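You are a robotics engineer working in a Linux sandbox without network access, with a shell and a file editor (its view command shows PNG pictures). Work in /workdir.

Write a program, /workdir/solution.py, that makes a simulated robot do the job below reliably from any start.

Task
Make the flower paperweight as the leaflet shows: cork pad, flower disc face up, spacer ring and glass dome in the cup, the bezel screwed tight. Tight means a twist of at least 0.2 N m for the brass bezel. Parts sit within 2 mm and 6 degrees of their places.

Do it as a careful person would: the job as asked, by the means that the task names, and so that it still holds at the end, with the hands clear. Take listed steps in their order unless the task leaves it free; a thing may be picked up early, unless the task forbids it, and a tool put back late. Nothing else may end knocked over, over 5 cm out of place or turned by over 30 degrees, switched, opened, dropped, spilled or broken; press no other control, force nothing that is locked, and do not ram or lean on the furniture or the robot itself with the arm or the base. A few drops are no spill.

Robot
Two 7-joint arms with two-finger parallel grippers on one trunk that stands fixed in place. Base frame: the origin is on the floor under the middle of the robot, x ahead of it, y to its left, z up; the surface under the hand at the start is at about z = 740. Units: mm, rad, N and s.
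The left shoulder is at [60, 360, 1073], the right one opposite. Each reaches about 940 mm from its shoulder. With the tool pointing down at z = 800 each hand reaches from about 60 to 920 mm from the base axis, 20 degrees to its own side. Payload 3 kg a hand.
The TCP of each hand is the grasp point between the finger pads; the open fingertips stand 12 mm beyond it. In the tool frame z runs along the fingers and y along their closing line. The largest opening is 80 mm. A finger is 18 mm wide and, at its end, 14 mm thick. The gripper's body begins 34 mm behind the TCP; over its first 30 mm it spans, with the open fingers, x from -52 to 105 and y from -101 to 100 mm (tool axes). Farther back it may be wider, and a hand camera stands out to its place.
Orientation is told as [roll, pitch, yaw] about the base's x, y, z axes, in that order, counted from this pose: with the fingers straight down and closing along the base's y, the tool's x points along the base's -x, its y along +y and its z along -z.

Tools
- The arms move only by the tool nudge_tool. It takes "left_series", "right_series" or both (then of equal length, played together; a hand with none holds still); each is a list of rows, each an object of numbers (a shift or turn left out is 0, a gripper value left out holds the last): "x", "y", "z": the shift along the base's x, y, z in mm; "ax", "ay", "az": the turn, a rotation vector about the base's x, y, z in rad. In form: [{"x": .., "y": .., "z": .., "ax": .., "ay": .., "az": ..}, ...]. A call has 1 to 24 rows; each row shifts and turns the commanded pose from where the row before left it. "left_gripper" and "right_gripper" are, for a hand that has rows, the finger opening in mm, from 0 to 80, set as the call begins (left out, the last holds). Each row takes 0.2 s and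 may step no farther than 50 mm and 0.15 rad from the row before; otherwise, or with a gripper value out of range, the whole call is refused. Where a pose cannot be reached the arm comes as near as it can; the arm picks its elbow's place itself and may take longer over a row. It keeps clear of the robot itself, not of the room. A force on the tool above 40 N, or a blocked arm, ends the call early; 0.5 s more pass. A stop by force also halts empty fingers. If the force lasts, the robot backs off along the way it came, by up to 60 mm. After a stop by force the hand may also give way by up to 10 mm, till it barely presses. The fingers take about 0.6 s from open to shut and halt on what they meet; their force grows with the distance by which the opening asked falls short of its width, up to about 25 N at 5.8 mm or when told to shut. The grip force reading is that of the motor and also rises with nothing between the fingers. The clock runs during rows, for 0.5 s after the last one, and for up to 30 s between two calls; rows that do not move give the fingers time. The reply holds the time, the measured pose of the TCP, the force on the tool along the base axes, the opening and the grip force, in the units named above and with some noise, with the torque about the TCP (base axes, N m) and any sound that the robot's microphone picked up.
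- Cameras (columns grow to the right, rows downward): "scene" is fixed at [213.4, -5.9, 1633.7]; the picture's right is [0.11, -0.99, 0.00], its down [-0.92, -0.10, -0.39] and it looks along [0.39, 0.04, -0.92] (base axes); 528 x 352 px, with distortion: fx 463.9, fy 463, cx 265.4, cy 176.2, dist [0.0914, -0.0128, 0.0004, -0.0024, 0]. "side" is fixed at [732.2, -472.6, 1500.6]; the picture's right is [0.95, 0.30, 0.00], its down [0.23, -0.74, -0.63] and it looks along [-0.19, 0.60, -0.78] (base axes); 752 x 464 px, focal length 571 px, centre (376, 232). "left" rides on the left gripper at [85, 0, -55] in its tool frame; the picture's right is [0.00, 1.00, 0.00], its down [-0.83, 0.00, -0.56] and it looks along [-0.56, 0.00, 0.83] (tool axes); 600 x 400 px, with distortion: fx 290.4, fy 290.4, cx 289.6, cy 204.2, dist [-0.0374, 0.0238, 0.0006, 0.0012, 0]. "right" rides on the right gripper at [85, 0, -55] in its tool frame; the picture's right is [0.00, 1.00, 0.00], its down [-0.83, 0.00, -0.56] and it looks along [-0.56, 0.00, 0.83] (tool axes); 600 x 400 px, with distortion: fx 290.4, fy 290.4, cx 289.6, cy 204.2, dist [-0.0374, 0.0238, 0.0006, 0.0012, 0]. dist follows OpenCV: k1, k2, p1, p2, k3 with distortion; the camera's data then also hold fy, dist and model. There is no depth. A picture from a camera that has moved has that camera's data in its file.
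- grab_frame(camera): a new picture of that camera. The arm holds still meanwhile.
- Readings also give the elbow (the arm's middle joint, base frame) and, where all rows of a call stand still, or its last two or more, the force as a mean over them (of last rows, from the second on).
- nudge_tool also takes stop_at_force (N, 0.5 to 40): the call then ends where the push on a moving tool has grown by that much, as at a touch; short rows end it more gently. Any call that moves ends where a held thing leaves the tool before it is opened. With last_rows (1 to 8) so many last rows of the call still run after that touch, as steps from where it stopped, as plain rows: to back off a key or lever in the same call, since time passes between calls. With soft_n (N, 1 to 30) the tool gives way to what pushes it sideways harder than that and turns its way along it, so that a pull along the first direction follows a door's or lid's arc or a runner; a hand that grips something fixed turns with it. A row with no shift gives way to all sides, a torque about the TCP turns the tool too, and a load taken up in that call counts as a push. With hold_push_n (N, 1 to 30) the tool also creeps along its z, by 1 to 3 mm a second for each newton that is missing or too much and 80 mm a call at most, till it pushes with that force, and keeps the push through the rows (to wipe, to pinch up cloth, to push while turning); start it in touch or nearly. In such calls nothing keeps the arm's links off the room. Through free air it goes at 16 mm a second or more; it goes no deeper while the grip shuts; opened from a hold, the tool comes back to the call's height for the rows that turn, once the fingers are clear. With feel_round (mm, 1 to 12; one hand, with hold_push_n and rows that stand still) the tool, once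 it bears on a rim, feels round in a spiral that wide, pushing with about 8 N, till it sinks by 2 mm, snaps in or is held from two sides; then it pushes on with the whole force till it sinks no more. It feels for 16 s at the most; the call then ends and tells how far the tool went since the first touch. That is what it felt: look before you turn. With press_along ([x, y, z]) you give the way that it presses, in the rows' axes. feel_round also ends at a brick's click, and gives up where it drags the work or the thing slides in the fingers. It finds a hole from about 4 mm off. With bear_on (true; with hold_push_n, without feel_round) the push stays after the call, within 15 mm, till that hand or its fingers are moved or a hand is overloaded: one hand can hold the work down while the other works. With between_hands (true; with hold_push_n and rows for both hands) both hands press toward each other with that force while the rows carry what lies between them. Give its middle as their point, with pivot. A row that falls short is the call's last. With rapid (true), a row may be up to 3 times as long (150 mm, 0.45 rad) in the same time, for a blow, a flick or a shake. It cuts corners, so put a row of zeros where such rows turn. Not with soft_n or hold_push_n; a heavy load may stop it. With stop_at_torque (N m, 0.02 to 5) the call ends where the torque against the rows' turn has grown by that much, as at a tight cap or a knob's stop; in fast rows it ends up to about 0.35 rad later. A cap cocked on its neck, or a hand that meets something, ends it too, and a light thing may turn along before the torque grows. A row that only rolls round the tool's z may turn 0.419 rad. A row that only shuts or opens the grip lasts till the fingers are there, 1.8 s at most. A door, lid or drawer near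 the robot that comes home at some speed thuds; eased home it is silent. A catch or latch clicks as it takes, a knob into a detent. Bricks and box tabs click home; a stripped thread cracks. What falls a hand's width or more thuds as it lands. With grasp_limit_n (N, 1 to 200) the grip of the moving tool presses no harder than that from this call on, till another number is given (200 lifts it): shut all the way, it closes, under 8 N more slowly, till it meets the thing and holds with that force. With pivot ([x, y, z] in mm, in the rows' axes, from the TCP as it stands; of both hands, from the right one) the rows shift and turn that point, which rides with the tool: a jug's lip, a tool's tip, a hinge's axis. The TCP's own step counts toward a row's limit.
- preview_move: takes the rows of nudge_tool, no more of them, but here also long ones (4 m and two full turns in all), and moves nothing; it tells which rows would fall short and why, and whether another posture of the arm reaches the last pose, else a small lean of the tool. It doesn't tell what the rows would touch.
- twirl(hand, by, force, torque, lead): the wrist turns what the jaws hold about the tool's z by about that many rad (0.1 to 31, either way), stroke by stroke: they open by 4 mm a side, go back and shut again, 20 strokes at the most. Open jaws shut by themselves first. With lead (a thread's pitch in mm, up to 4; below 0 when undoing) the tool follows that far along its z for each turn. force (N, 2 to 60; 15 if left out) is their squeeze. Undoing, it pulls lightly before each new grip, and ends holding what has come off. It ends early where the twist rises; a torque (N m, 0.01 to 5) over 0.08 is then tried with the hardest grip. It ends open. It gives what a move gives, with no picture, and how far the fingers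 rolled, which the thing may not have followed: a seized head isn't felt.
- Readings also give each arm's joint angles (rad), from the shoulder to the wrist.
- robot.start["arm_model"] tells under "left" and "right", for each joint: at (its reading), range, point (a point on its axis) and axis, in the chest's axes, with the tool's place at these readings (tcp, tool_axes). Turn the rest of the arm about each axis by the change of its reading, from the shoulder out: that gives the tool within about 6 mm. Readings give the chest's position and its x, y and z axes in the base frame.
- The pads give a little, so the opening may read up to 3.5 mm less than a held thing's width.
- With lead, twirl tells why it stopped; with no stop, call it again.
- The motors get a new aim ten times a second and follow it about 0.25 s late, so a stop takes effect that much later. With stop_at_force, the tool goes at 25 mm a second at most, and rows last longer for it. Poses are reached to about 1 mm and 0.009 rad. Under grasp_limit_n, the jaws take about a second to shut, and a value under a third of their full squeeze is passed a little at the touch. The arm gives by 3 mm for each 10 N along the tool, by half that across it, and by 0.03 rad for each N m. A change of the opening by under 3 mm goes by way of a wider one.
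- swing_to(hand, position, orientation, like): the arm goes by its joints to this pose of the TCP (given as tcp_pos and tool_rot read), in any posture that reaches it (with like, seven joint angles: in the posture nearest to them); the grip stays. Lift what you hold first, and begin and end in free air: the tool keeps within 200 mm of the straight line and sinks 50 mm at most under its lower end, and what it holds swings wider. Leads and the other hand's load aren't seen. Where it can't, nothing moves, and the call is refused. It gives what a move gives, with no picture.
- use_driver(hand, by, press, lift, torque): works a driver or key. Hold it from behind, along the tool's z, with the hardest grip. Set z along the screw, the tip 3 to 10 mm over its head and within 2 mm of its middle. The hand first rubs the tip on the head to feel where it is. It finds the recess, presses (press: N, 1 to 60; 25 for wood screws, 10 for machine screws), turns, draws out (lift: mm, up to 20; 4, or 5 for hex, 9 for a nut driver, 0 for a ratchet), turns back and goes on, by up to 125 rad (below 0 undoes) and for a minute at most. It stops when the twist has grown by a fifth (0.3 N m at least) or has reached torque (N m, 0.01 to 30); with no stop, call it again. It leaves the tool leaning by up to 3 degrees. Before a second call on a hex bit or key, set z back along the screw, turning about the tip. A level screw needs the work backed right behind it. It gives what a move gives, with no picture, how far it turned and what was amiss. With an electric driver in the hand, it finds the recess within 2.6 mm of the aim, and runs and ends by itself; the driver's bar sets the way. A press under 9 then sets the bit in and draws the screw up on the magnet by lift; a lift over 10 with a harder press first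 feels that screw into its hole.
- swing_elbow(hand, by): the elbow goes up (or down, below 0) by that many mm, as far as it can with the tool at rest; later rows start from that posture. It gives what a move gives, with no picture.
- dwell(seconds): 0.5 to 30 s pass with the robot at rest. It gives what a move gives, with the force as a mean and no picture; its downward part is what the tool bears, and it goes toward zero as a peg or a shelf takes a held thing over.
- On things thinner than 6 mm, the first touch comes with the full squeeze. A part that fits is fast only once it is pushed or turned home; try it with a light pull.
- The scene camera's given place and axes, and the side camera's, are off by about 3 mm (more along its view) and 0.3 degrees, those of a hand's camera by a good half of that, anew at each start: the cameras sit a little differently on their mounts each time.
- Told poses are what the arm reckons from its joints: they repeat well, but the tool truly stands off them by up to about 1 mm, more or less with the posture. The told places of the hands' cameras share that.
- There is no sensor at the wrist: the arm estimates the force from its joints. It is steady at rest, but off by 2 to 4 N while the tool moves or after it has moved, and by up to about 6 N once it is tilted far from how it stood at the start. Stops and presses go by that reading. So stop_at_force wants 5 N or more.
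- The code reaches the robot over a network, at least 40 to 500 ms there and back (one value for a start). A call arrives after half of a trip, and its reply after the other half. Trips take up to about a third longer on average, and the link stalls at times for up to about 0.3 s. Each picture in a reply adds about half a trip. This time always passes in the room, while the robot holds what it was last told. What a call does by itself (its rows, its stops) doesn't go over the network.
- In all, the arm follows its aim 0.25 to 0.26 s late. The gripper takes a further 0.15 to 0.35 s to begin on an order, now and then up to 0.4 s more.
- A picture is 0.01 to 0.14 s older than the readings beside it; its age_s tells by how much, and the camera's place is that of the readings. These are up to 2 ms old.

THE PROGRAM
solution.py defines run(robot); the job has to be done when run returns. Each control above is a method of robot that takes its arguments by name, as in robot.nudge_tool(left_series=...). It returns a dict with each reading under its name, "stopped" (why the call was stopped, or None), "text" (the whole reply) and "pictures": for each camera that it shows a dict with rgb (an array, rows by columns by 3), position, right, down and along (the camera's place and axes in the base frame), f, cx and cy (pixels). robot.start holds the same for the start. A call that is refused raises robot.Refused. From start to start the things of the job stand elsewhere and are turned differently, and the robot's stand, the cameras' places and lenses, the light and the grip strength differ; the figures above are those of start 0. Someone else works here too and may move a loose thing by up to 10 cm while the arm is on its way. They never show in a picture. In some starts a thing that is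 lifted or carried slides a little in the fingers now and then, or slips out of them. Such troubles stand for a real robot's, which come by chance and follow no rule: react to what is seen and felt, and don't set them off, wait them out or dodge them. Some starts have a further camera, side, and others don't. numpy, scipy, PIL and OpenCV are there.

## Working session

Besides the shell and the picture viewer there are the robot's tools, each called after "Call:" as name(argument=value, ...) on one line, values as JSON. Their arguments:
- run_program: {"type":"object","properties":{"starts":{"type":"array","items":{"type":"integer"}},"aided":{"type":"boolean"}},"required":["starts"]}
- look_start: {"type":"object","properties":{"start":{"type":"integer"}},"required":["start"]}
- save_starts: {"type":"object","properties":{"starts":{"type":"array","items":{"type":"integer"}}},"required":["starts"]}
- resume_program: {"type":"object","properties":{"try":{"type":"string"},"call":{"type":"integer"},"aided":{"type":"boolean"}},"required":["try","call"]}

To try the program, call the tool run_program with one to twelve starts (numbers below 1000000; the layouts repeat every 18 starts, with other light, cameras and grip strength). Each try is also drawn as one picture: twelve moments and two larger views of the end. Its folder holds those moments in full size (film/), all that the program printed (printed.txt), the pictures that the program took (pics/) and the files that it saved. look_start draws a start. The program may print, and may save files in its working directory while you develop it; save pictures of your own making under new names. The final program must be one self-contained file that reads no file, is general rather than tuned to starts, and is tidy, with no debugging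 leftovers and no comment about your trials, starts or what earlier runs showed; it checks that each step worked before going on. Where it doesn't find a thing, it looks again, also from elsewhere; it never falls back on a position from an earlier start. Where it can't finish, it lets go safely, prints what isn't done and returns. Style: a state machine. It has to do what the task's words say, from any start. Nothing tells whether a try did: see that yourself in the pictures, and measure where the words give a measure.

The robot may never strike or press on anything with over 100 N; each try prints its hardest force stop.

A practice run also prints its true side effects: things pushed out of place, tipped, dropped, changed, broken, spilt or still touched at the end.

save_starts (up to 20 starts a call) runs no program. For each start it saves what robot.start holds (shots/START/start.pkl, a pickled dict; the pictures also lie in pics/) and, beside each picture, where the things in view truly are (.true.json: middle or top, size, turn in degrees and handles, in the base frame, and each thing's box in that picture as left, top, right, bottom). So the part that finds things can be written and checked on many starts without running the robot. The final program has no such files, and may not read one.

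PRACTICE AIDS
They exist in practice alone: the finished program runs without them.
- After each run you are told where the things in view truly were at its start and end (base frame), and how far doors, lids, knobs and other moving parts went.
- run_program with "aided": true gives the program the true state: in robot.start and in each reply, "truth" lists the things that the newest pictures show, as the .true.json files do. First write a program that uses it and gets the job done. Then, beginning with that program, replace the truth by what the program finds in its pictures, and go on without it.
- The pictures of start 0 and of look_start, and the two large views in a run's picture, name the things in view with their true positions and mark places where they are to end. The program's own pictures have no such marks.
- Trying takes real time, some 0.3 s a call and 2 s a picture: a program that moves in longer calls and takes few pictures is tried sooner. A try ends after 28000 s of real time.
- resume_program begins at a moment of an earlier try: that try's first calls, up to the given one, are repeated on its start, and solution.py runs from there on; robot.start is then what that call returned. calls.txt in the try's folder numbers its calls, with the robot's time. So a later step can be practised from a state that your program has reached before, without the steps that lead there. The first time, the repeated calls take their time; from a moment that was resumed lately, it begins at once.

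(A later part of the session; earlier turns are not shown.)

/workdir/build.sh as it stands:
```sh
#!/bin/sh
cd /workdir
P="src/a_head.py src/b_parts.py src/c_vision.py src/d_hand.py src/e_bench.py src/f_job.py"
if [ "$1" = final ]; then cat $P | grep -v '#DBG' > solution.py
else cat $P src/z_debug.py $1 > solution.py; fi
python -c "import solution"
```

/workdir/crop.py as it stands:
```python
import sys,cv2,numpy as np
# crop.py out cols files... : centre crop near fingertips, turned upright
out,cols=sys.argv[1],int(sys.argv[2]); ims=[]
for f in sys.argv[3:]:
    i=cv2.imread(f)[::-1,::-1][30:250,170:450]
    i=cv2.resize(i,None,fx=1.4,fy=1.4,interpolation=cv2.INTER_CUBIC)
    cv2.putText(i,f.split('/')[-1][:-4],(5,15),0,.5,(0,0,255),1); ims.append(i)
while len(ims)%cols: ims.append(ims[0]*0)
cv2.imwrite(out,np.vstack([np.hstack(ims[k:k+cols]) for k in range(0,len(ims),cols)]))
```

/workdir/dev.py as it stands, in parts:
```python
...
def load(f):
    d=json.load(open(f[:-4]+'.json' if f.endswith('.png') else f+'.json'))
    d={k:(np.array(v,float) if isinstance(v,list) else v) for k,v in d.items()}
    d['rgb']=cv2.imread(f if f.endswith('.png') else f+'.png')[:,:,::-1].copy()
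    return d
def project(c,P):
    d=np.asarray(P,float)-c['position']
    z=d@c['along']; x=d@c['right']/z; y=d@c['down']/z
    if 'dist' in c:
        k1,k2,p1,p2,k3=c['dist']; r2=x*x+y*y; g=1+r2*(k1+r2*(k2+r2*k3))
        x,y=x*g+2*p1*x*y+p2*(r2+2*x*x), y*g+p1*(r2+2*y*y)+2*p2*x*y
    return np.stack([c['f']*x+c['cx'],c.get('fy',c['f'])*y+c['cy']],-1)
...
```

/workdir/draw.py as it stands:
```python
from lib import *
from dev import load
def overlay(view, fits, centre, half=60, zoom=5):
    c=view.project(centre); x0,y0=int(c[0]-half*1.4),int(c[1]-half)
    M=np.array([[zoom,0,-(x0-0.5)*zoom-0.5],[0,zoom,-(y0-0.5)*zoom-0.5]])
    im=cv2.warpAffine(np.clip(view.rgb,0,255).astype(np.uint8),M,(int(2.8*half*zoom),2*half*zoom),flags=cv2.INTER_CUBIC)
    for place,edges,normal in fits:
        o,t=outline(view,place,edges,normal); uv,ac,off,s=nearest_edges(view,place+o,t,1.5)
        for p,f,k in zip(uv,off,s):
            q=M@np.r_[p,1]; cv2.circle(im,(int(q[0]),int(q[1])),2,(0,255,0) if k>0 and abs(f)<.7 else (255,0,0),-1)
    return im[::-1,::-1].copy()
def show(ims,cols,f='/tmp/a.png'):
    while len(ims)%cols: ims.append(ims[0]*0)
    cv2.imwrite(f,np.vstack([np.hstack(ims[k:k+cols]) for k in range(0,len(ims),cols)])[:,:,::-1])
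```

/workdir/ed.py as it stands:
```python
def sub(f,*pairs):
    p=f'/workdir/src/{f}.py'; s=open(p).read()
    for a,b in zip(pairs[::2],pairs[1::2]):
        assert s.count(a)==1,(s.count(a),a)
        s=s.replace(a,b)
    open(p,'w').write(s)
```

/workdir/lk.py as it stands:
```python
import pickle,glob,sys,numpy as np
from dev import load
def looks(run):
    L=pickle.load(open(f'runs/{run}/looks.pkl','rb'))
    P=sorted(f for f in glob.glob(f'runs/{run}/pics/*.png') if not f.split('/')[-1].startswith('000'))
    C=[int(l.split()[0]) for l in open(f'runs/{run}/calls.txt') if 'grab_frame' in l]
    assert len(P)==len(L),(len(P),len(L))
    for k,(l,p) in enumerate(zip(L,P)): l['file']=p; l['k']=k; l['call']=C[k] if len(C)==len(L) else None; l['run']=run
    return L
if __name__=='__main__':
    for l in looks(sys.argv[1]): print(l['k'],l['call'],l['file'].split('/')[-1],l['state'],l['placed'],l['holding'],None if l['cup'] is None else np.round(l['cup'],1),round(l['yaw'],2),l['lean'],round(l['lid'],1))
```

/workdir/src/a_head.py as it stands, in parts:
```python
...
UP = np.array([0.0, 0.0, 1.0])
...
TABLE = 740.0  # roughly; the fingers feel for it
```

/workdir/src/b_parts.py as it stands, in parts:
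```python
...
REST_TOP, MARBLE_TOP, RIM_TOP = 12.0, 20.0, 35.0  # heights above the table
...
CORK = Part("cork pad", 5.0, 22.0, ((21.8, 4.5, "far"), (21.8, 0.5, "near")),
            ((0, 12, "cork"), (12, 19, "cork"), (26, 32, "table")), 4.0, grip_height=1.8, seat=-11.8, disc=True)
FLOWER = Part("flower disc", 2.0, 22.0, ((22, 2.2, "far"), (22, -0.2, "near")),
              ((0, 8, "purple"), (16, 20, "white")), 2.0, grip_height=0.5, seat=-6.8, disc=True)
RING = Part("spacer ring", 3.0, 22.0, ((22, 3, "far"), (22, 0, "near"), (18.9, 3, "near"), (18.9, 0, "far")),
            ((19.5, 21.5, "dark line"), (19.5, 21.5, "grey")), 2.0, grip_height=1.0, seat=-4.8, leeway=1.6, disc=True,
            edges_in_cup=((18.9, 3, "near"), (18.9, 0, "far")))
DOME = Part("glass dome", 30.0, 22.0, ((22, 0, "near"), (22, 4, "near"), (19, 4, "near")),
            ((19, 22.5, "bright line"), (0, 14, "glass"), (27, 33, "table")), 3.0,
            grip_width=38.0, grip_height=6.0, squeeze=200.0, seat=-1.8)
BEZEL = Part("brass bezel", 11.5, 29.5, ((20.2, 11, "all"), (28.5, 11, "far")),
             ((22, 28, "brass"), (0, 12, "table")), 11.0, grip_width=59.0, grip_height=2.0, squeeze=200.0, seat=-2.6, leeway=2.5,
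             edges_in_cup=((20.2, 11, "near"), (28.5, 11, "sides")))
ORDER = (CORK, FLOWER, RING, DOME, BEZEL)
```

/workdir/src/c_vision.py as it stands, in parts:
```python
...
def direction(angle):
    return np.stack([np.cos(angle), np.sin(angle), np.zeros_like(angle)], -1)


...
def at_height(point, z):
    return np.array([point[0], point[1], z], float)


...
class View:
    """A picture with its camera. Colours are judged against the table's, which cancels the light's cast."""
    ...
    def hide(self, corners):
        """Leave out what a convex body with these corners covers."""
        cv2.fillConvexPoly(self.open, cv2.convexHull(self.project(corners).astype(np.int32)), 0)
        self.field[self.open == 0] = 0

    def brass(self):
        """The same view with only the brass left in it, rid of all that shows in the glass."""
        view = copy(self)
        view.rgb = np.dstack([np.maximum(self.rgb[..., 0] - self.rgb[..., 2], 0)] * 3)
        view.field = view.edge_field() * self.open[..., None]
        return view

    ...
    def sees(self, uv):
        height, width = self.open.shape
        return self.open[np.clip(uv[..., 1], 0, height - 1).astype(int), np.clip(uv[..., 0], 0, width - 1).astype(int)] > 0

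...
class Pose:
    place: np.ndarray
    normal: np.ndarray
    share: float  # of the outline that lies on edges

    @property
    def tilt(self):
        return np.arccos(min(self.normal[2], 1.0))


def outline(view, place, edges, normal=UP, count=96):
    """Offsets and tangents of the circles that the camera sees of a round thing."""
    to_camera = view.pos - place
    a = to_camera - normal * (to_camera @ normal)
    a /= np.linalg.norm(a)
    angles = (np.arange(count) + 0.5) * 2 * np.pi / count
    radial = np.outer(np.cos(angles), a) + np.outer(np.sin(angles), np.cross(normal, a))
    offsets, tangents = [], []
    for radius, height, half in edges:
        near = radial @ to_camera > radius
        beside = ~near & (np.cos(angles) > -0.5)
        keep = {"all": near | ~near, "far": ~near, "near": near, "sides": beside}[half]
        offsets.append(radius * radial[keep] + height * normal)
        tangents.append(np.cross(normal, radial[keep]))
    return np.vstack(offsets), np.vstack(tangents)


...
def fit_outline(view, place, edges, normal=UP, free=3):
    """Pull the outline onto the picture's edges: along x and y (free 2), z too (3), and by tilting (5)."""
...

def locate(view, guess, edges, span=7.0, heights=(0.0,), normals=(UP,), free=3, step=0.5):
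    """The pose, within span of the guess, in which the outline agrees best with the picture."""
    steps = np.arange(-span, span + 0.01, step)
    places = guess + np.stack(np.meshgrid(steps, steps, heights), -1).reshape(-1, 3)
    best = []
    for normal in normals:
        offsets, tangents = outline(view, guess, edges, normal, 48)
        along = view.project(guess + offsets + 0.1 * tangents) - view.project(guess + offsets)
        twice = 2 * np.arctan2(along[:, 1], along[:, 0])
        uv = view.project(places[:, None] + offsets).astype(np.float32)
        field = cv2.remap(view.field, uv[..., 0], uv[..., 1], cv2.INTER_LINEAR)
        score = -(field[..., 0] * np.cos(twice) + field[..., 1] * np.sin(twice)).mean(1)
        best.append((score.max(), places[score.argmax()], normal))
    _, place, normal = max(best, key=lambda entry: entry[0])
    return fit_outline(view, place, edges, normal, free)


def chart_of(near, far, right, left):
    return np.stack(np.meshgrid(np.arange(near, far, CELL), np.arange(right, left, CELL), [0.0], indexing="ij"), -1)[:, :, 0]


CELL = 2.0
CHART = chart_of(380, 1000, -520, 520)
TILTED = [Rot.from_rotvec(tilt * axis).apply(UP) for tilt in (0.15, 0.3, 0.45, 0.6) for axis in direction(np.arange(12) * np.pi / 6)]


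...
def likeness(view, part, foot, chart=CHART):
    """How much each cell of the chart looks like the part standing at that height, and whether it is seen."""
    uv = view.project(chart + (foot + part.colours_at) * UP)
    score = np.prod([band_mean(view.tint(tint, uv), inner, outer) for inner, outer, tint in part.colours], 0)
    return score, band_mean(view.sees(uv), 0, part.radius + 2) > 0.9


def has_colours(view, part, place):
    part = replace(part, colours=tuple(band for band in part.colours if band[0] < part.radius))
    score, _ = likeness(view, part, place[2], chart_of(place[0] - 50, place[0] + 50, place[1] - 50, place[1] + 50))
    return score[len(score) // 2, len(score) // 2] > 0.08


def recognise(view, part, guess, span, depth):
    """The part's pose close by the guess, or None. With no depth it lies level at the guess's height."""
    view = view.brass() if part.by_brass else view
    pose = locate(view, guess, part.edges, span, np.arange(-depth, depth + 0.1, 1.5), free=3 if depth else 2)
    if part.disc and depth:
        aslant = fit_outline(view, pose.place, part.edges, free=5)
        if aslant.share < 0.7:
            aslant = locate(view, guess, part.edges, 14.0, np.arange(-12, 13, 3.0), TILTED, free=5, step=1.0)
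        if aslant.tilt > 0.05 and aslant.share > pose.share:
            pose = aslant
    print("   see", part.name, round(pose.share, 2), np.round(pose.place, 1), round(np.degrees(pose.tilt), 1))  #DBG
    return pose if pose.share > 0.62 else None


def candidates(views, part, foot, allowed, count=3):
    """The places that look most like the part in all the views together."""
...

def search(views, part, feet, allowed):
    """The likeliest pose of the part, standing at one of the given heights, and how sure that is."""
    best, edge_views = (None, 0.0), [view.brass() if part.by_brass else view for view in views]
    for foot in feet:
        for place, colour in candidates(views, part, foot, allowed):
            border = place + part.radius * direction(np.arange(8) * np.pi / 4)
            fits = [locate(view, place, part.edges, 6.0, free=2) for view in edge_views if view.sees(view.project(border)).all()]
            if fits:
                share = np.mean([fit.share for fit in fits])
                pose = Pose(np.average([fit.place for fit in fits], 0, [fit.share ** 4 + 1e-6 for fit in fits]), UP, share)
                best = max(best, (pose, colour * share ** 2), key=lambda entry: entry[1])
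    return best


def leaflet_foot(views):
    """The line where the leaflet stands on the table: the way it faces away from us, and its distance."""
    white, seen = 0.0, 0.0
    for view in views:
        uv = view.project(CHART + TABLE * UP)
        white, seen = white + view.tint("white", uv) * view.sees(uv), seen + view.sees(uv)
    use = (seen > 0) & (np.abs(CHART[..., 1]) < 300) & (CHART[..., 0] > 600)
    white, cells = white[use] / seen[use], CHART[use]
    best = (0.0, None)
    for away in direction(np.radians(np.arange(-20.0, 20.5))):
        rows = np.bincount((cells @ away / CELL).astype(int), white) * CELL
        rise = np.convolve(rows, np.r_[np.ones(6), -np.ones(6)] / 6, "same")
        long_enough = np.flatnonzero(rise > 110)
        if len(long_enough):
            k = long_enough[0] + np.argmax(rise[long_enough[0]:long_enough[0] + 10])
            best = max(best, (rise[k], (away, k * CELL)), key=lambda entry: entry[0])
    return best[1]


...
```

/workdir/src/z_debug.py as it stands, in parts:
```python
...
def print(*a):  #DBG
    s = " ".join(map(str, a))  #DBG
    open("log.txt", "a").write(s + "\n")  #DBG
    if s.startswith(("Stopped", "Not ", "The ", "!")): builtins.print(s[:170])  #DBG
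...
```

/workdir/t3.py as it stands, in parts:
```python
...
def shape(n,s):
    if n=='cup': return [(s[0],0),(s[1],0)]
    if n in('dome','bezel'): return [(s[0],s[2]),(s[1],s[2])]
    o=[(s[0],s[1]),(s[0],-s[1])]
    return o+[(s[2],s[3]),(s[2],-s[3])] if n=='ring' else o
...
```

```bash
cd /workdir && grep -A32 "left the tool" runs/024_start25/log.txt | cut -c1-120 | head -60; python lk.py 024_start25 | sed -n 14,40p; grep -A22 "left the tool" runs/019_start23/log.txt | cut -c1-120;  python lk.py 019_start23 | sed -n 10,26p
```

```text
Stopped in PLACE: stopped in row 10 (right hand): the held thing left the tool; the commanded pose is now the measured o
RECOVER flower disc right
SURVEY flower disc right
   look 20 right
   look 21 left
   look 22 left
   look 23 right
   cup [587.  -2. 775.] 0.19 leaflet 800.0
   flower disc [570. 135. 752.] 0.208
   spacer ring [717. 163. 752.] 0.245
   glass dome [723. -96. 740.] 0.244
   brass bezel [ 695. -224.  740.] 0.813
CHOOSE flower disc right
PICK flower disc right
   look 24 right
   see flower disc 0.93 [569.7 135.4 749.6] 24.3
   stance 1.48 0.0 1.3 632
   felt [569.62 137.13 752.4 ] [-0.2 -1.6  1.7]
   settle 1 [-0.21  0.12  0.1 ] [0.001 0.005 0.001]
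   grip 0.0
Stopped in PICK: the flower disc is not in the fingers
RECOVER flower disc right
SURVEY flower disc right
   look 25 right
   look 26 left
   look 27 left
   look 28 right
   cup [587.  -1. 775.] 0.199 leaflet 800.0
   flower disc [579. 109. 740.] 0.812
   spacer ring [718. 164. 752.] 0.219
   glass dome [723. -96. 740.] 0.251
   brass bezel [ 695. -224.  740.] 0.712
CHOOSE flower disc right
--
Stopped in PLACE: stopped in row 6 (left hand): the held thing left the tool; the commanded pose is now the measured one
RECOVER spacer ring left
SURVEY spacer ring left
   look 34 left
   look 35 right
   look 36 left
   look 37 right
   cup [587.  -2. 775.] 0.127 leaflet 802.0
   spacer ring [685. 123. 740.] 0.519
   glass dome [723. -96. 740.] 0.283
   brass bezel [ 695. -224.  740.] 0.726
CHOOSE spacer ring left
PICK spacer ring left
   look 38 left
   see spacer ring 0.9 [685.4 123.  740.1] 0.0
   stance -1.22 0.0 0.3 592
   felt [685.78 122.75 740.6 ] [-0.2  0.6  0.7]
   settle 0 [ 0.27 -0.44  0.  ] [ 0.004  0.001 -0.   ]
   grip 42.8
PLACE spacer ring left
   look 39 left
   see spacer ring 0.99 [5.872e+02 5.000e-01 8.162e+02] 0.0
   see cup 0.95 [587.8  -1.3 775.7] 0.0
   offset [-0.08 -2.2   0.77] base 32.2 leaf 32.0
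   settle 0 [ 0.17 -0.04  0.38] [ 0.004  0.001 -0.   ]
   felt [587.88  -3.65 775.8 ] [0.  0.4 2.2]
13 50 063_right.png PICK 0 False [587.   -1.4 775.7] 1.96 0.1 0.0
14 61 078_right.png PLACE 0 True [587.   -1.4 775.7] 2.14 0.0 0.0
15 64 082_right.png SET_ASIDE 0 True [587.   -1.4 775.7] 2.14 0.0 0.0
16 70 090_right.png PICK 0 False [587.   -1.4 775.7] 0.44 0.0 0.0
17 79 100_right.png PLACE 0 True [587.   -1.4 775.7] 0.44 0.0 0.0
18 87 110_right.png CHECK 0 False [586.8  -1.9 775.5] 0.44 0.0 0.0
19 93 117_right.png PICK 1 False [586.9  -1.4 775.3] 3.14 0.0 0.0
20 106 133_right.png SURVEY 1 False [586.9  -1.4 775.3] 0.0 0.0 0.0
21 108 135_left.png SURVEY 1 False [586.9  -1.4 775.3] 0.0 0.0 0.0
22 110 137_left.png SURVEY 1 False [586.9  -1.4 775.3] 0.0 0.0 0.0
23 112 139_right.png SURVEY 1 False [586.9  -1.4 775.3] 0.0 0.0 0.0
24 116 144_right.png PICK 1 False [587.1  -1.5 775.3] 3.4 0.0 0.0
25 127 157_right.png SURVEY 1 False [587.1  -1.5 775.3] 0.0 0.0 0.0
26 129 159_left.png SURVEY 1 False [587.1  -1.5 775.3] 0.0 0.0 0.0
27 131 161_left.png SURVEY 1 False [587.1  -1.5 775.3] 0.0 0.0 0.0
28 133 164_right.png SURVEY 1 False [587.1  -1.5 775.3] 0.0 0.0 0.0
29 136 167_right.png PICK 1 False [587.   -1.4 775.3] 1.4 0.0 0.0
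30 146 178_right.png PLACE 1 True [587.   -1.4 775.3] 1.15 0.0 0.0
31 155 188_right.png CHECK 1 False [587.   -1.6 775.3] 1.14 0.0 0.0
32 161 195_right.png ORIENT 1 False [586.7  -2.1 775.8] 1.14 0.0 0.0
33 164 198_left.png PICK 2 False [586.8  -2.1 775.8] 0.0 0.0 0.0
34 176 211_left.png SURVEY 2 False [586.8  -2.1 775.8] 0.0 0.0 0.0
35 178 214_right.png SURVEY 2 False [586.8  -2.1 775.8] 0.0 0.0 0.0
36 180 216_left.png SURVEY 2 False [586.8  -2.1 775.8] 0.0 0.0 0.0
37 182 218_right.png SURVEY 2 False [586.8  -2.1 775.8] 0.0 0.0 0.0
38 185 221_left.png PICK 2 False [586.7  -1.8 775.8] -1.27 0.0 0.0
39 194 231_left.png PLACE 2 True [586.7  -1.8 775.8] -1.22 0.0 0.0
Stopped in PLACE: stopped in row 8 (left hand): the held thing left the tool; the commanded pose is now the measured one
RECOVER flower disc left
SURVEY flower disc left
   look 12 left
   look 13 right
   look 14 left
   look 15 right
   cup [626.  -3. 775.] 0.106 leaflet 752.0
   flower disc [574. 151. 740.] 0.283
   spacer ring [690. 118. 752.] 0.306
   glass dome [699. -99. 740.] 0.218
   brass bezel [ 600. -237.  740.] 0.62
CHOOSE flower disc left
PICK flower disc left
   look 16 left
   see flower disc 0.97 [572.9 151.7 748.5] 22.6
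   stance 1.09 0.0 1.5 477
   settle 4 [-0.17 -0.17 -0.3 ] [ 0.004 -0.002  0.01 ]
   grip 0.0
Stopped in PICK: the flower disc is not in the fingers
RECOVER flower disc left
SURVEY flower disc left
   look 17 left
9 37 047_left.png PLACE 0 True [626.7  -2.9 775.1] -0.52 0.0 0.0
10 47 060_left.png CHECK 0 False [626.7  -3.1 775.2] -0.52 0.0 0.0
11 53 068_left.png PICK 1 False [627.   -3.2 775. ] -0.52 0.0 0.0
12 67 086_left.png SURVEY 1 False [627.   -3.2 775. ] 0.0 0.0 0.0
13 69 088_right.png SURVEY 1 False [627.   -3.2 775. ] 0.0 0.0 0.0
14 71 090_left.png SURVEY 1 False [627.   -3.2 775. ] 0.0 0.0 0.0
15 73 093_right.png SURVEY 1 False [627.   -3.2 775. ] 0.0 0.0 0.0
16 76 097_left.png PICK 1 False [626.   -2.5 775. ] -1.48 0.0 0.0
17 90 114_left.png SURVEY 1 False [626.   -2.5 775. ] 0.0 0.0 0.0
18 92 117_right.png SURVEY 1 False [626.   -2.5 775. ] 0.0 0.0 0.0
19 94 119_left.png SURVEY 1 False [626.   -2.5 775. ] 0.0 0.0 0.0
20 96 121_right.png SURVEY 1 False [626.   -2.5 775. ] 0.0 0.0 0.0
21 99 125_left.png PICK 1 False [626.   -2.6 775. ] -0.79 0.0 0.0
22 109 136_left.png PLACE 1 True [626.   -2.6 775. ] -1.9 0.0 0.0
23 120 149_left.png CHECK 1 False [626.6  -3.  775. ] -1.93 0.0 0.0
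24 126 156_left.png PICK 2 False [626.8  -2.9 775.4] -0.31 0.0 0.0
25 139 171_left.png PLACE 2 True [626.8  -2.9 775.4] -0.31 0.0 0.0
```

```bash
cd /workdir && python crop.py /tmp/a.png 3 runs/024_start25/pics/{144_right,063_right,078_right,082_right}.png runs/019_start23/pics/097_left.png runs/024_start20/pics/$(python lk.py 024_start20 | tail -1 | cut -d' ' -f3); sed -n 1,75p runs/024_start25/log.txt | cut -c1-110 | grep -v "look " | tail -42
```

```text
   see cup 1.0 [588.1  -1.5 778.5] 0.0
   see cup 1.0 [587.6  -2.  778.3] 0.0
   mount [-5.9000e-01  1.4000e-01 -3.4000e+00  5.8751e+02 -1.3700e+00]
   felt [587.17  -0.81 775.7 ] [-0.3  0.7  1.3]
CHOOSE cork pad left
PICK cork pad left
   see cork pad 0.88 [641.8 162.4 752.6] 0.0
   stance 0.0 0.0 0.1 536
   felt [641.48 162.7  740.6 ] [1.2 1.  1.6]
   settle 0 [-0.07  0.73  0.  ] [-0.002  0.002 -0.002]
   grip 42.8
PLACE cork pad left
! drop cork pad at 67 from the cup
Stopped in PLACE: dropped
RECOVER cork pad left
SURVEY cork pad left
   cup [587.  -1. 775.] 0.19 leaflet 800.0
   cork pad [610.  64. 740.] 0.223
   flower disc [568. 161. 752.] 0.557
   spacer ring [717. 163. 752.] 0.235
   glass dome [724. -97. 740.] 0.247
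   brass bezel [ 695. -224.  740.] 0.744
CHOOSE cork pad left
PICK cork pad left
   see cork pad 0.84 [607.2  65.8 750.7] 29.6
   stance 2.14 0.0 0.5 614
   settle 2 [0.14 0.17 0.2 ] [ 0.006 -0.001 -0.   ]
   grip 43.2
PLACE cork pad right
   see cork pad 0.75 [579.2   6.2 809.3] 31.8
SET_ASIDE cork pad right
   see cork pad 0.74 [606.9 -86.6 813.8] 32.6
   felt [609.57 -90.75 740.6 ] [-0.3 -1.3  1. ]
CHOOSE cork pad right
PICK cork pad right
   see cork pad 0.93 [609.9 -90.2 740.1] 3.5
   stance 0.44 0.0 0.0 537
   felt [609.32 -90.87 740.5 ] [-0.1 -0.5  0. ]
   settle 0 [-0.38 -0.35  0.  ] [ 0.001 -0.011 -0.   ]
   grip 42.8
PLACE cork pad right
   see cork pad 0.96 [585.3  -1.4 815. ] 0.0
```

View /tmp/a.png

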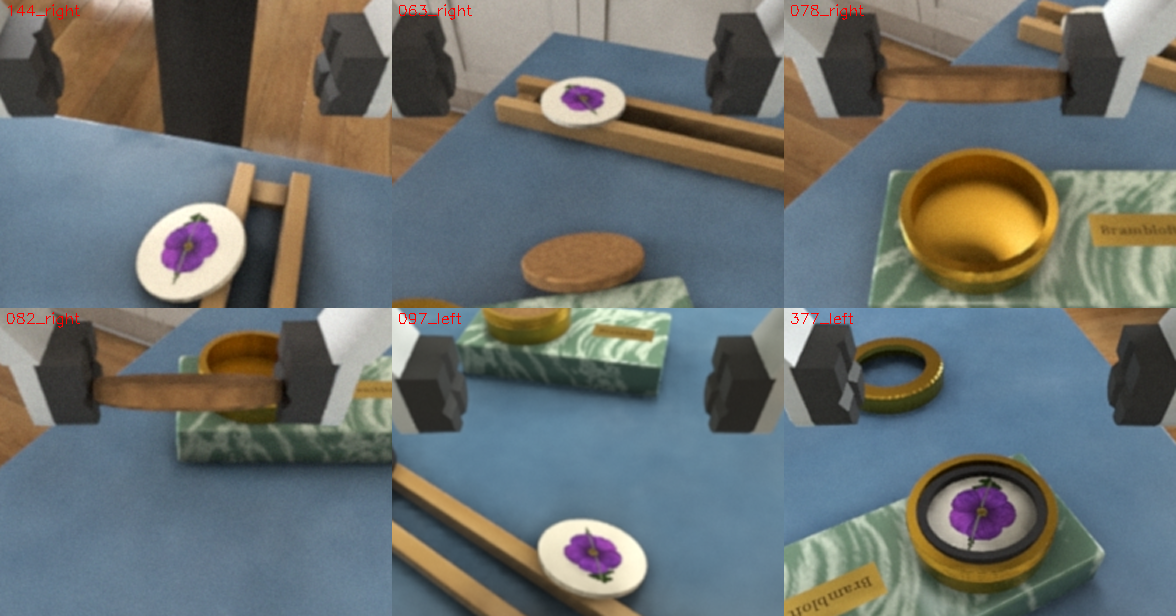

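```bash
cd /workdir && cat lib.py; cat > t13.py <<'E'
import time,sys
from lib import *
from lk import looks
from dev import load
np.set_printoptions(precision=2,suppress=True,legacy="1.25")
def views_of(run,ks):
    L=looks(run); out=[]
    for k in ks:
        l=L[k]; pic=load(l['file']); v=View(pic,l['pos']-pic['position']); R=Rot.from_matrix(l['rot'])
        for side in(-1,1):
            v.hide(l['tips']+R.apply([(x*(9+3*r),side*(l['width']/2+y*(16+17*r)),46*r) for x,y,r in product((-1,1),(0,1),(0,1))]))
        out.append(v)
    return out
def last_survey(run,n=4):
    L=looks(run); ks=[l['k'] for l in L if l['state']=='SURVEY']
    k=ks[-1]
    while k-1 in ks: k-=1
    return list(range(k,k+n))
CASES=[('024_start21',RING,(713,97,754),None),('024_start22',CORK,(761,49,757),None),('024_start23',FLOWER,(609,40,754),None),('024_start26',RING,(740,165,755),None),
('024_start31',FLOWER,(592,-7,754),None),('024_start25',FLOWER,(570,135,750),[20,21,22,23]),('024_start25',CORK,(607,66,752),[9,10,11,12]),('019_start23',FLOWER,(573,152,749),[12,13,14,15]),
('024_start27',FLOWER,(611,70,741),None),('024_start33',FLOWER,(644,-112,741),None)]
def agreement(view, places, edges, normal, count=48):
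    middle=places.mean(0)
    offsets, tangents = outline(view, middle, edges, normal, count)
    along = view.project(middle + offsets + 0.1 * tangents) - view.project(middle + offsets)
    twice = 2 * np.arctan2(along[:, 1], along[:, 0])
    uv = view.project(places[:, None] + offsets).astype(np.float32)
    field = cv2.remap(view.field, uv[..., 0], uv[..., 1], cv2.INTER_LINEAR)
    return (field[..., 0] * np.cos(twice) + field[..., 1] * np.sin(twice)).mean(1)*-1
NORMALS=[Rot.from_rotvec(t*a).apply(UP) for t in np.arange(0.24,1.1,0.12) for a in direction(np.arange(24)*np.pi/12)]
if __name__=='__main__':
  for run,part,truth,ks in CASES[:8]:
    V=views_of(run,ks or last_survey(run)); near=np.array(truth)+[20,-25,0]; t=time.time()
    chart=chart_of(near[0]-60,near[0]+60,near[1]-60,near[1]+60); res=[]
    for n in NORMALS:
        P=chart+(TABLE+part.radius*np.hypot(*n[:2]))*UP
        S=[cv2.dilate(agreement(v,P.reshape(-1,3),part.edges,n,24).reshape(P.shape[:2]),np.ones((2,2))) for v in V]
        s=np.mean(S,0); k=np.unravel_index(s.argmax(),s.shape); res.append((s[k],P[k],n,[x[k] for x in S]))
    res.sort(key=lambda r:-r[0]); r=res[0]
    far=next((q for q in res if np.linalg.norm(q[1]-truth)>10),[0,0])
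    print(run,part.name,truth,round(r[0],2),r[1],round(np.degrees(np.arccos(r[2][2]))),np.array(r[3]),'far',round(far[0],2),far[1],round(time.time()-t,1))
E
./build.sh; python t13.py
```

```text
exec(''.join(open(f'src/{n}.py').read() for n in('a_head','b_parts','c_vision')))
from data import *
import time
PARTS={'cup':CUP,'cork':CORK,'flower':FLOWER,'ring':RING,'dome':DOME,'bezel':BEZEL}
np.set_printoptions(precision=2,suppress=True,linewidth=200)
def fing(tip,rot,w):
    R=rot@np.diag([-1,1,-1.])
    return [tip+np.array([(x*(10+2*k),s*(w/2+y*(17+16*k)),-46*k) for x in(-1,1) for y in(0,1) for k in(0,1)])@R.T for s in(-1,1)]
def mk(pic,f):
    v=View(pic)
    for c in f: v.hide(c)
    return v
def lv(l): return mk(l['pic'],fing(l['tip'],l['rot'],l['width']))
def sv(d,h):
    R=Rot.from_euler('xyz',d[h+'_tool_rot']); return mk(d['pictures'][h],fing(np.array(d[h+'_tcp_pos'])-12*UP,R.as_matrix(),80))
def foot(T,n): return T[n][0]-PARTS[n].height*UP
024_start21 spacer ring (713, 97, 754) 0.64 [711.    96.   752.42] 34 [0.55 0.77 0.73 0.5 ] far 0.46 [701.    56.   756.38] 17.1
024_start22 cork pad (761, 49, 757) 0.69 [763.    46.   756.38] 48 [0.71 0.69 0.68 0.68] far 0.45 [769.    42.   758.02] 6.4
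024_start23 flower disc (609, 40, 754) 0.72 [609.    41.   752.42] 34 [0.89 0.64 0.87 0.48] far 0.48 [613.    37.   745.23] 6.3
024_start26 spacer ring (740, 165, 755) 0.55 [742.   166.   754.51] 41 [0.57 0.49 0.65 0.49] far 0.48 [718.   138.   754.51] 11.9
024_start31 flower disc (592, -7, 754) 0.6 [594.    -8.   754.51] 41 [0.86 0.65 0.48 0.39] far 0.41 [604.   -56.   754.51] 5.1
024_start25 flower disc (570, 135, 750) 0.46 [572.   136.   747.75] 21 [ 0.78  0.88  0.19 -0.  ] far 0.33 [602.   162.   756.38] 5.8
024_start25 cork pad (607, 66, 752) 0.67 [609.    67.   750.16] 28 [0.78 0.67 0.72 0.5 ] far 0.41 [599.    -5.   756.38] 4.6
019_start23 flower disc (573, 152, 749) 0.41 [573.   153.   747.75] 21 [ 0.89  0.57  0.2  -0.  ] far 0.36 [651.   103.   756.38] 5.6
```

```bash
cd /workdir && cp -r src src_024 && cat ed.py && python - <<'E'
from ed import sub
sub('b_parts','''ORDER = (CORK, FLOWER, RING, DOME, BEZEL)
''','''ORDER = (CORK, FLOWER, RING, DOME, BEZEL)
OVERTURNED = {  # how the parts that have a wrong way up look then
    FLOWER: replace(FLOWER, colours=((0, 8, "white"), (8, 19, "white"), (26, 32, "table"))),
}


def both_ways_up(part):
    return (part, OVERTURNED[part]) if part in OVERTURNED else (part,)
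''')
sub('c_vision','''    share: float  # of the outline that lies on edges

    @property
    def tilt(self):
        return np.arccos(min(self.normal[2], 1.0))
''','''    share: float  # of the outline that lies on edges
    overturned: bool = False

    @property
    def tilt(self):
        return np.arccos(min(self.normal[2], 1.0))

    @property
    def leans(self):
        return self.tilt > 0.1

    @property
    def downhill(self):
        return np.arctan2(self.normal[1], self.normal[0])
''',
'''def locate(view, guess, edges, span=7.0, heights=(0.0,), normals=(UP,), free=3, step=0.5):
    """The pose, within span of the guess, in which the outline agrees best with the picture."""
    steps = np.arange(-span, span + 0.01, step)
    places = guess + np.stack(np.meshgrid(steps, steps, heights), -1).reshape(-1, 3)
    best = []
    for normal in normals:
        offsets, tangents = outline(view, guess, edges, normal, 48)
        along = view.project(guess + offsets + 0.1 * tangents) - view.project(guess + offsets)
        twice = 2 * np.arctan2(along[:, 1], along[:, 0])
        uv = view.project(places[:, None] + offsets).astype(np.float32)
        field = cv2.remap(view.field, uv[..., 0], uv[..., 1], cv2.INTER_LINEAR)
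        score = -(field[..., 0] * np.cos(twice) + field[..., 1] * np.sin(twice)).mean(1)
        best.append((score.max(), places[score.argmax()], normal))
''','''def agreement(view, places, edges, normal, count=48):
    """How well the picture's edges run along the outline, at each of some places that lie close together."""
    middle = places.mean(0)
    offsets, tangents = outline(view, middle, edges, normal, count)
    along = view.project(middle + offsets + 0.1 * tangents) - view.project(middle + offsets)
    twice = 2 * np.arctan2(along[:, 1], along[:, 0])
    uv = view.project(places[:, None] + offsets).astype(np.float32)
    field = cv2.remap(view.field, uv[..., 0], uv[..., 1], cv2.INTER_LINEAR)
    return -(field[..., 0] * np.cos(twice) + field[..., 1] * np.sin(twice)).mean(1)


def locate(view, guess, edges, span=7.0, heights=(0.0,), normals=(UP,), free=3, step=0.5):
    """The pose, within span of the guess, in which the outline agrees best with the picture."""
    steps = np.arange(-span, span + 0.01, step)
    places = guess + np.stack(np.meshgrid(steps, steps, heights), -1).reshape(-1, 3)
    best = []
    for normal in normals:
        score = agreement(view, places, edges, normal)
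        best.append((score.max(), places[score.argmax()], normal))
''',
'''CELL = 2.0
CHART = chart_of(380, 1000, -520, 520)
TILTED = [Rot.from_rotvec(tilt * axis).apply(UP) for tilt in (0.15, 0.3, 0.45, 0.6) for axis in direction(np.arange(12) * np.pi / 6)]
''','''def normals_at(tilts, ways):
    return [np.cos(tilt) * UP + np.sin(tilt) * way for tilt in tilts for way in direction(np.arange(ways) * 2 * np.pi / ways)]


CELL = 2.0
CHART = chart_of(380, 1000, -520, 520)
PATCH = chart_of(-60, 61, -60, 61)
''',
'''def has_colours(view, part, place):
    part = replace(part, colours=tuple(band for band in part.colours if band[0] < part.radius))
    score, _ = likeness(view, part, place[2], chart_of(place[0] - 50, place[0] + 50, place[1] - 50, place[1] + 50))
    return score[len(score) // 2, len(score) // 2] > 0.08


def recognise(view, part, guess, span, depth):
    """The part's pose close by the guess, or None. With no depth it lies level at the guess's height."""
    view = view.brass() if part.by_brass else view
    pose = locate(view, guess, part.edges, span, np.arange(-depth, depth + 0.1, 1.5), free=3 if depth else 2)
    if part.disc and depth:
        aslant = fit_outline(view, pose.place, part.edges, free=5)
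        if aslant.share < 0.7:
            aslant = locate(view, guess, part.edges, 14.0, np.arange(-12, 13, 3.0), TILTED, free=5, step=1.0)
''','''def own_colours(view, part, place, normal=UP):
    """How much the part's own face, without its surroundings, looks as it should."""
    part = replace(part, colours=tuple(band for band in part.colours if band[0] < part.radius))
    score, _ = likeness(view, part, 0.0, place + PATCH @ Rot.align_vectors([normal], [UP])[0].as_matrix().T)
    return score[len(score) // 2, len(score) // 2]


def has_colours(view, part, place, normal=UP):
    return own_colours(view, part, place, normal) > 0.08


def recognise(view, part, guess, span, depth, normal=UP):
    """The part's pose close by the guess, or None. With no depth it lies level at the guess's height."""
    view = view.brass() if part.by_brass else view
    pose = locate(view, guess, part.edges, span, np.arange(-depth, depth + 0.1, 1.5), (normal,), free=3 if depth else 2)
    if depth and (part.disc or pose.leans):
        aslant = fit_outline(view, pose.place, part.edges, normal, free=5)
        if aslant.share < 0.7:
            aslant = locate(view, guess, part.edges, 14.0, np.arange(-12, 13, 3.0), normals_at((0.15, 0.3, 0.45, 0.6), 12), free=5, step=1.0)
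''',
'''def search(views, part, feet, allowed):
    """The likeliest pose of the part, standing at one of the given heights, and how sure that is."""
    best, edge_views = (None, 0.0), [view.brass() if part.by_brass else view for view in views]
    for foot in feet:
        for place, colour in candidates(views, part, foot, allowed):
            border = place + part.radius * direction(np.arange(8) * np.pi / 4)
            fits = [locate(view, place, part.edges, 6.0, free=2) for view in edge_views if view.sees(view.project(border)).all()]
            if fits:
                share = np.mean([fit.share for fit in fits])
                pose = Pose(np.average([fit.place for fit in fits], 0, [fit.share ** 4 + 1e-6 for fit in fits]), UP, share)
                best = max(best, (pose, colour * share ** 2), key=lambda entry: entry[1])
    return best
''','''def showing(views, part, place):
    border = place + part.radius * direction(np.arange(8) * np.pi / 4)
    return [view for view in views if view.sees(view.project(border)).all()]


def merge(fits):
    place = np.average([fit.place for fit in fits], 0, [fit.share ** 4 + 1e-6 for fit in fits])
    return Pose(place, fits[0].normal, np.mean([fit.share for fit in fits]))


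def surest(findings):
    return max(findings, key=lambda finding: finding[1], default=(None, 0.0))


def search(views, part, feet, allowed):
    """The likeliest pose of the part, standing at one of the given heights, and how sure that is."""
    findings, edge_views = [], [view.brass() if part.by_brass else view for view in views]
    for foot in feet:
        for place, colour in candidates(views, part, foot, allowed):
            if fits := [locate(view, place, part.edges, 6.0, free=2) for view in showing(edge_views, part, place)]:
                pose = merge(fits)
                findings.append((pose, colour * pose.share ** 2))
    return surest(findings)


def search_aslant(views, part, near):
    """The likeliest pose of a part that leans on something close by a place, and how sure that is."""
    guesses = []
    for floor, normal in product((TABLE, TABLE + MARBLE_TOP), normals_at(np.arange(0.24, 1.1, 0.12), 24)):
        places = PATCH + at_height(near, floor + part.radius * np.hypot(*normal[:2]))
        score = sum(cv2.dilate(agreement(view, places.reshape(-1, 3), part.edges, normal, 24).reshape(places.shape[:2]), np.ones((2, 2)))
                    for view in views)
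        guesses.append((score.max(), places.reshape(-1, 3)[score.argmax()], normal))
    findings = []
    for _, place, normal in sorted(guesses, key=lambda guess: -guess[0])[:12]:
        if len(seen_in := showing(views, part, place)) > 1:
            pose = merge([locate(view, place, part.edges, 3.0, normals=(normal,), free=2) for view in seen_in])
            findings.append((pose, np.mean([own_colours(view, part, pose.place, normal) for view in seen_in]) * pose.share ** 2))
    return surest(findings)
''')
E
cat > t14.py <<'E'
from t13 import *
allowed=(CHART[...,0]<790)|(CHART[...,1]<-200)
for run,part,truth,ks in CASES:
    V=views_of(run,ks or last_survey(run)); near=np.array(truth)+[20,-25,0]
    for m in both_ways_up(part):
        t=time.time(); p,s=search(V,m,TABLE+np.array([0,12,20,35.]),allowed); q,r=search_aslant(V,m,near)
        print(run,part.name,m is part,truth,'level',p.place.round(),round(p.share,2),round(s,3),'aslant',q and (q.place.round(),round(np.degrees(q.tilt)),round(q.share,2)),round(r,3),round(time.time()-t))
E
python t14.py
```

```text
def sub(f,*pairs):
    p=f'/workdir/src/{f}.py'; s=open(p).read()
    for a,b in zip(pairs[::2],pairs[1::2]):
        assert s.count(a)==1,(s.count(a),a)
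        s=s.replace(a,b)
    open(p,'w').write(s)
024_start21 spacer ring True (713, 97, 754) level [ 857. -289.  752.] 0.46 0.081 aslant (array([710.,  94., 752.]), 34, 0.66) 0.158 33
024_start22 cork pad True (761, 49, 757) level [613. 269. 775.] 0.49 0.049 aslant (array([761.,  46., 756.]), 48, 0.66) 0.325 12
024_start23 flower disc True (609, 40, 754) level [615.  35. 740.] 0.48 0.079 aslant (array([608.,  39., 755.]), 41, 0.82) 0.456 14
024_start23 flower disc False (609, 40, 754) level [772. 205. 740.] 0.39 0.06 aslant (array([609.,  38., 752.]), 34, 0.89) 0.027 16
024_start26 spacer ring True (740, 165, 755) level [ 939. -269.  752.] 0.49 0.076 aslant (array([715., 135., 765.]), 14, 0.5) 0.028 25
024_start31 flower disc True (592, -7, 754) level [593.  -9. 752.] 0.41 0.059 aslant (array([594.,  -9., 752.]), 34, 0.7) 0.235 12
024_start31 flower disc False (592, -7, 754) level [775. 207. 740.] 0.42 0.073 aslant (array([593.,  -8., 750.]), 28, 0.57) 0.036 17
024_start25 flower disc True (570, 135, 750) level [570. 135. 752.] 0.52 0.208 aslant (array([570., 136., 748.]), 21, 0.99) 0.799 14
024_start25 flower disc False (570, 135, 750) level [ 820. -344.  740.] 0.41 0.061 aslant (array([571., 137., 745.]), 14, 0.63) 0.001 15
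024_start25 cork pad True (607, 66, 752) level [610.  64. 740.] 0.65 0.223 aslant (array([608.,  65., 750.]), 28, 0.88) 0.754 21
019_start23 flower disc True (573, 152, 749) level [574. 151. 740.] 0.65 0.283 aslant None 0.0 15
019_start23 flower disc False (573, 152, 749) level [ 772. -349.  740.] 0.47 0.079 aslant None 0.0 19
024_start27 flower disc True (611, 70, 741) level [ 887. -196.  740.] 0.35 0.0 aslant (array([609.,  72., 745.]), 14, 0.55) 0.0 16
024_start27 flower disc False (611, 70, 741) level [611.  69. 740.] 0.99 0.994 aslant (array([610.,  70., 745.]), 14, 0.58) 0.312 15
024_start33 flower disc True (644, -112, 741) level [ 885. -202.  740.] 0.4 0.0 aslant (array([ 644., -114.,  745.]), 14, 0.74) 0.0 13
024_start33 flower disc False (644, -112, 741) level [ 644. -113.  740.] 0.94 0.737 aslant (array([ 644., -114.,  745.]), 14, 0.74) 0.435 15
```

```bash
cd /workdir && python - <<'E'
from ed import sub
sub('c_vision','''def outline(view, place, edges, normal=UP, count=96):
    """Offsets and tangents of the circles that the camera sees of a round thing."""
    to_camera = view.pos - place
    a = to_camera - normal * (to_camera @ normal)
    a /= np.linalg.norm(a)
    angles = (np.arange(count) + 0.5) * 2 * np.pi / count
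    radial = np.outer(np.cos(angles), a) + np.outer(np.sin(angles), np.cross(normal, a))
''','''def plane_axes(normal, toward):
    ahead = toward - normal * (toward @ normal)
    ahead /= np.linalg.norm(ahead)
    return np.array([ahead, np.cross(normal, ahead), normal])


def outline(view, place, edges, normal=UP, count=96):
    """Offsets and tangents of the circles that the camera sees of a round thing."""
    to_camera = view.pos - place
    angles = (np.arange(count) + 0.5) * 2 * np.pi / count
    radial = direction(angles) @ plane_axes(normal, to_camera)
''',
'''place + PATCH @ Rot.align_vectors([normal], [UP])[0].as_matrix().T)''','''place + PATCH @ plane_axes(normal, view.pos - place))''',
'''        if aslant.tilt > 0.05 and aslant.share > pose.share:''','''        if max(aslant.tilt, pose.tilt) > 0.05 and aslant.share > pose.share:''',
'''def search_aslant(views, part, near):
    """The likeliest pose of a part that leans on something close by a place, and how sure that is."""
    guesses = []
    for floor, normal in product((TABLE, TABLE + MARBLE_TOP), normals_at(np.arange(0.24, 1.1, 0.12), 24)):
''','''def search_aslant(views, part, near, floor):
    """The likeliest pose of a part that leans on something close by a place, and how sure that is."""
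    guesses = []
    for normal in normals_at(np.arange(0.24, 1.1, 0.12), 24):
''',
'''key=lambda guess: -guess[0])[:12]:
        if len(seen_in := showing(views, part, place)) > 1:''','''key=lambda guess: -guess[0])[:12]:
        if seen_in := showing(views, part, place):''',
'''def leaflet_foot(views):''','''def search_anywhere(views, part, allowed, fell_at):
    """Like search, for a part that may lie on top of something, overturned, or leaning near where it fell."""
    findings = []
    for side in both_ways_up(part):
        pose, score = search(views, side, TABLE + np.array([0.0, REST_TOP, MARBLE_TOP, RIM_TOP]), allowed)
        findings += [(replace(pose, overturned=side is not part), score)] if pose else []
    if fell_at is not None and not any(pose.share > 0.75 and score > 0.15 for pose, score in findings):
        for side, floor in product(both_ways_up(part), (TABLE, TABLE + MARBLE_TOP)):
            pose, score = search_aslant(views, side, fell_at, floor)
            findings += [(replace(pose, overturned=side is not part), score)] if pose else []
    return surest(findings)


def leaflet_foot(views):''')
E
cat > t14.py <<'E'
from t13 import *
import glob,re
allowed=(CHART[...,0]<790)|(CHART[...,1]<-200)
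for run,part,truth,ks in CASES:
    V=views_of(run,ks or last_survey(run)); near=np.array(truth)+[20,-25,0]
    t=time.time(); p,s=search_anywhere(V,part,allowed,near)
    print(run,part.name,truth,p.place.round(),round(np.degrees(p.tilt)),round(np.degrees(p.downhill)),p.overturned,round(p.share,2),round(s,3),round(time.time()-t))
for r in sorted(glob.glob('runs/022_*')):
    run=r[5:]; V=views_of(run,[0,1,2,3]); a,d=leaflet_foot(V); al=CHART@a<d-15
    print(run,[(round(p.share,2),round(s,2),p.overturned) for p,s in (search_anywhere(V,q,al,None) for q in ORDER)])
E
python t14.py
```

```text
024_start21 spacer ring (713, 97, 754) [710.  94. 752.] 34 60 False 0.66 0.162 53
024_start22 cork pad (761, 49, 757) [761.  46. 756.] 48 60 False 0.66 0.325 27
024_start23 flower disc (609, 40, 754) [608.  39. 755.] 41 90 False 0.82 0.454 52
024_start26 spacer ring (740, 165, 755) [ 939. -269.  752.] 0 0 False 0.49 0.076 33
024_start31 flower disc (592, -7, 754) [594.  -9. 752.] 34 45 False 0.7 0.236 39
024_start25 flower disc (570, 135, 750) [570. 136. 748.] 21 -90 False 0.99 0.797 36
024_start25 cork pad (607, 66, 752) [608.  65. 750.] 28 120 False 0.88 0.755 18
019_start23 flower disc (573, 152, 749) [573. 152. 748.] 21 -120 False 0.98 0.802 39
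024_start27 flower disc (611, 70, 741) [611.  69. 740.] 0 0 True 0.99 0.994 4
024_start33 flower disc (644, -112, 741) [ 644. -113.  740.] 0 0 True 0.94 0.737 4
022_start36 [(0.84, 0.34, False), (1.0, 0.5, False), (0.78, 0.27, False), (0.83, 0.32, False), (0.99, 0.22, False)]
022_start37 [(0.76, 0.29, False), (0.96, 0.74, False), (0.81, 0.31, False), (0.8, 0.31, False), (1.0, 0.57, False)]
022_start39 [(0.68, 0.19, False), (1.0, 0.81, False), (0.74, 0.25, False), (0.88, 0.38, False), (0.97, 0.74, False)]
022_start40 [(0.7, 0.22, False), (0.95, 0.82, False), (0.76, 0.21, False), (0.73, 0.21, False), (1.0, 0.64, False)]
022_start42 [(0.84, 0.36, False), (1.0, 0.48, False), (0.67, 0.24, False), (0.85, 0.35, False), (0.98, 0.86, False)]
022_start44 [(0.88, 0.39, False), (0.99, 0.77, False), (0.68, 0.18, False), (0.69, 0.19, False), (0.94, 0.81, False)]
022_start46 [(0.77, 0.29, False), (1.0, 0.87, False), (0.75, 0.25, False), (0.74, 0.27, False), (1.0, 0.86, False)]
022_start47 [(0.91, 0.44, False), (1.0, 0.94, False), (0.82, 0.26, False), (0.74, 0.26, False), (0.98, 0.84, False)]
022_start49 [(0.76, 0.28, False), (0.96, 0.76, False), (0.7, 0.18, False), (1.0, 0.34, False), (1.0, 0.92, False)]
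022_start50 [(0.75, 0.28, False), (0.88, 0.66, False), (0.7, 0.2, False), (0.78, 0.33, False), (0.99, 0.81, False)]
022_start51 [(0.87, 0.51, False), (1.0, 0.54, False), (0.75, 0.2, False), (0.79, 0.26, False), (1.0, 0.86, False)]
022_start52 [(0.66, 0.21, False), (1.0, 0.79, False), (0.79, 0.22, False), (0.71, 0.21, False), (0.97, 0.8, False)]
```

```bash
cd /workdir && cat > t15.py <<'E'
from t13 import *
from draw import overlay,show
run,part,truth,ks=CASES[3]
V=views_of(run,ks or last_survey(run)); ims=[]
n=np.cos(.72)*UP+np.sin(.72)*direction(np.radians(45.)); place=np.array([742,166,754.5])
for v in V:
    p=locate(v,place,part.edges,3.0,normals=(n,),free=2); q=fit_outline(v,p.place,part.edges,n,5)
    print(p.place,p.share,own_colours(v,part,p.place,n),own_colours(v,part,place,n),q.place,q.share,q.tilt,own_colours(v,part,q.place,q.normal),len(showing([v],part,place)))
    ims.append(overlay(v,[(p.place,part.edges,n)],place,half=35,zoom=6))
show(ims,2)
print(search_aslant(V,part,np.array(truth)+[20,-25,0],740))
E
python t15.py
```

```text
[737.98 165.8  754.5 ] 0.5520833333333334 0.22093853 0.046417713 [746.03 165.43 745.32] 0.796875 0.6734042627652506 0.28755164 1
[739.08 168.3  754.5 ] 0.4375 0.04322851 0.017357642 [742.72 171.99 750.13] 0.4947916666666667 0.7414385009108552 0.045181144 1
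[739.27 166.2  754.5 ] 0.6197916666666666 0.56356937 0.2911718 [741.3  166.04 750.04] 0.953125 0.6774813521008674 0.5980818 1
[741.8  164.03 754.5 ] 0.625 0.009836043 0.011638518 [743.67 167.33 751.37] 0.6726190476190477 0.7263744294502659 0.011870342 0
(Pose(place=array([739.88, 164.98, 752.42]), normal=array([0.4 , 0.4 , 0.83]), share=0.5572916666666666, overturned=False), 0.07274535406031644)
```

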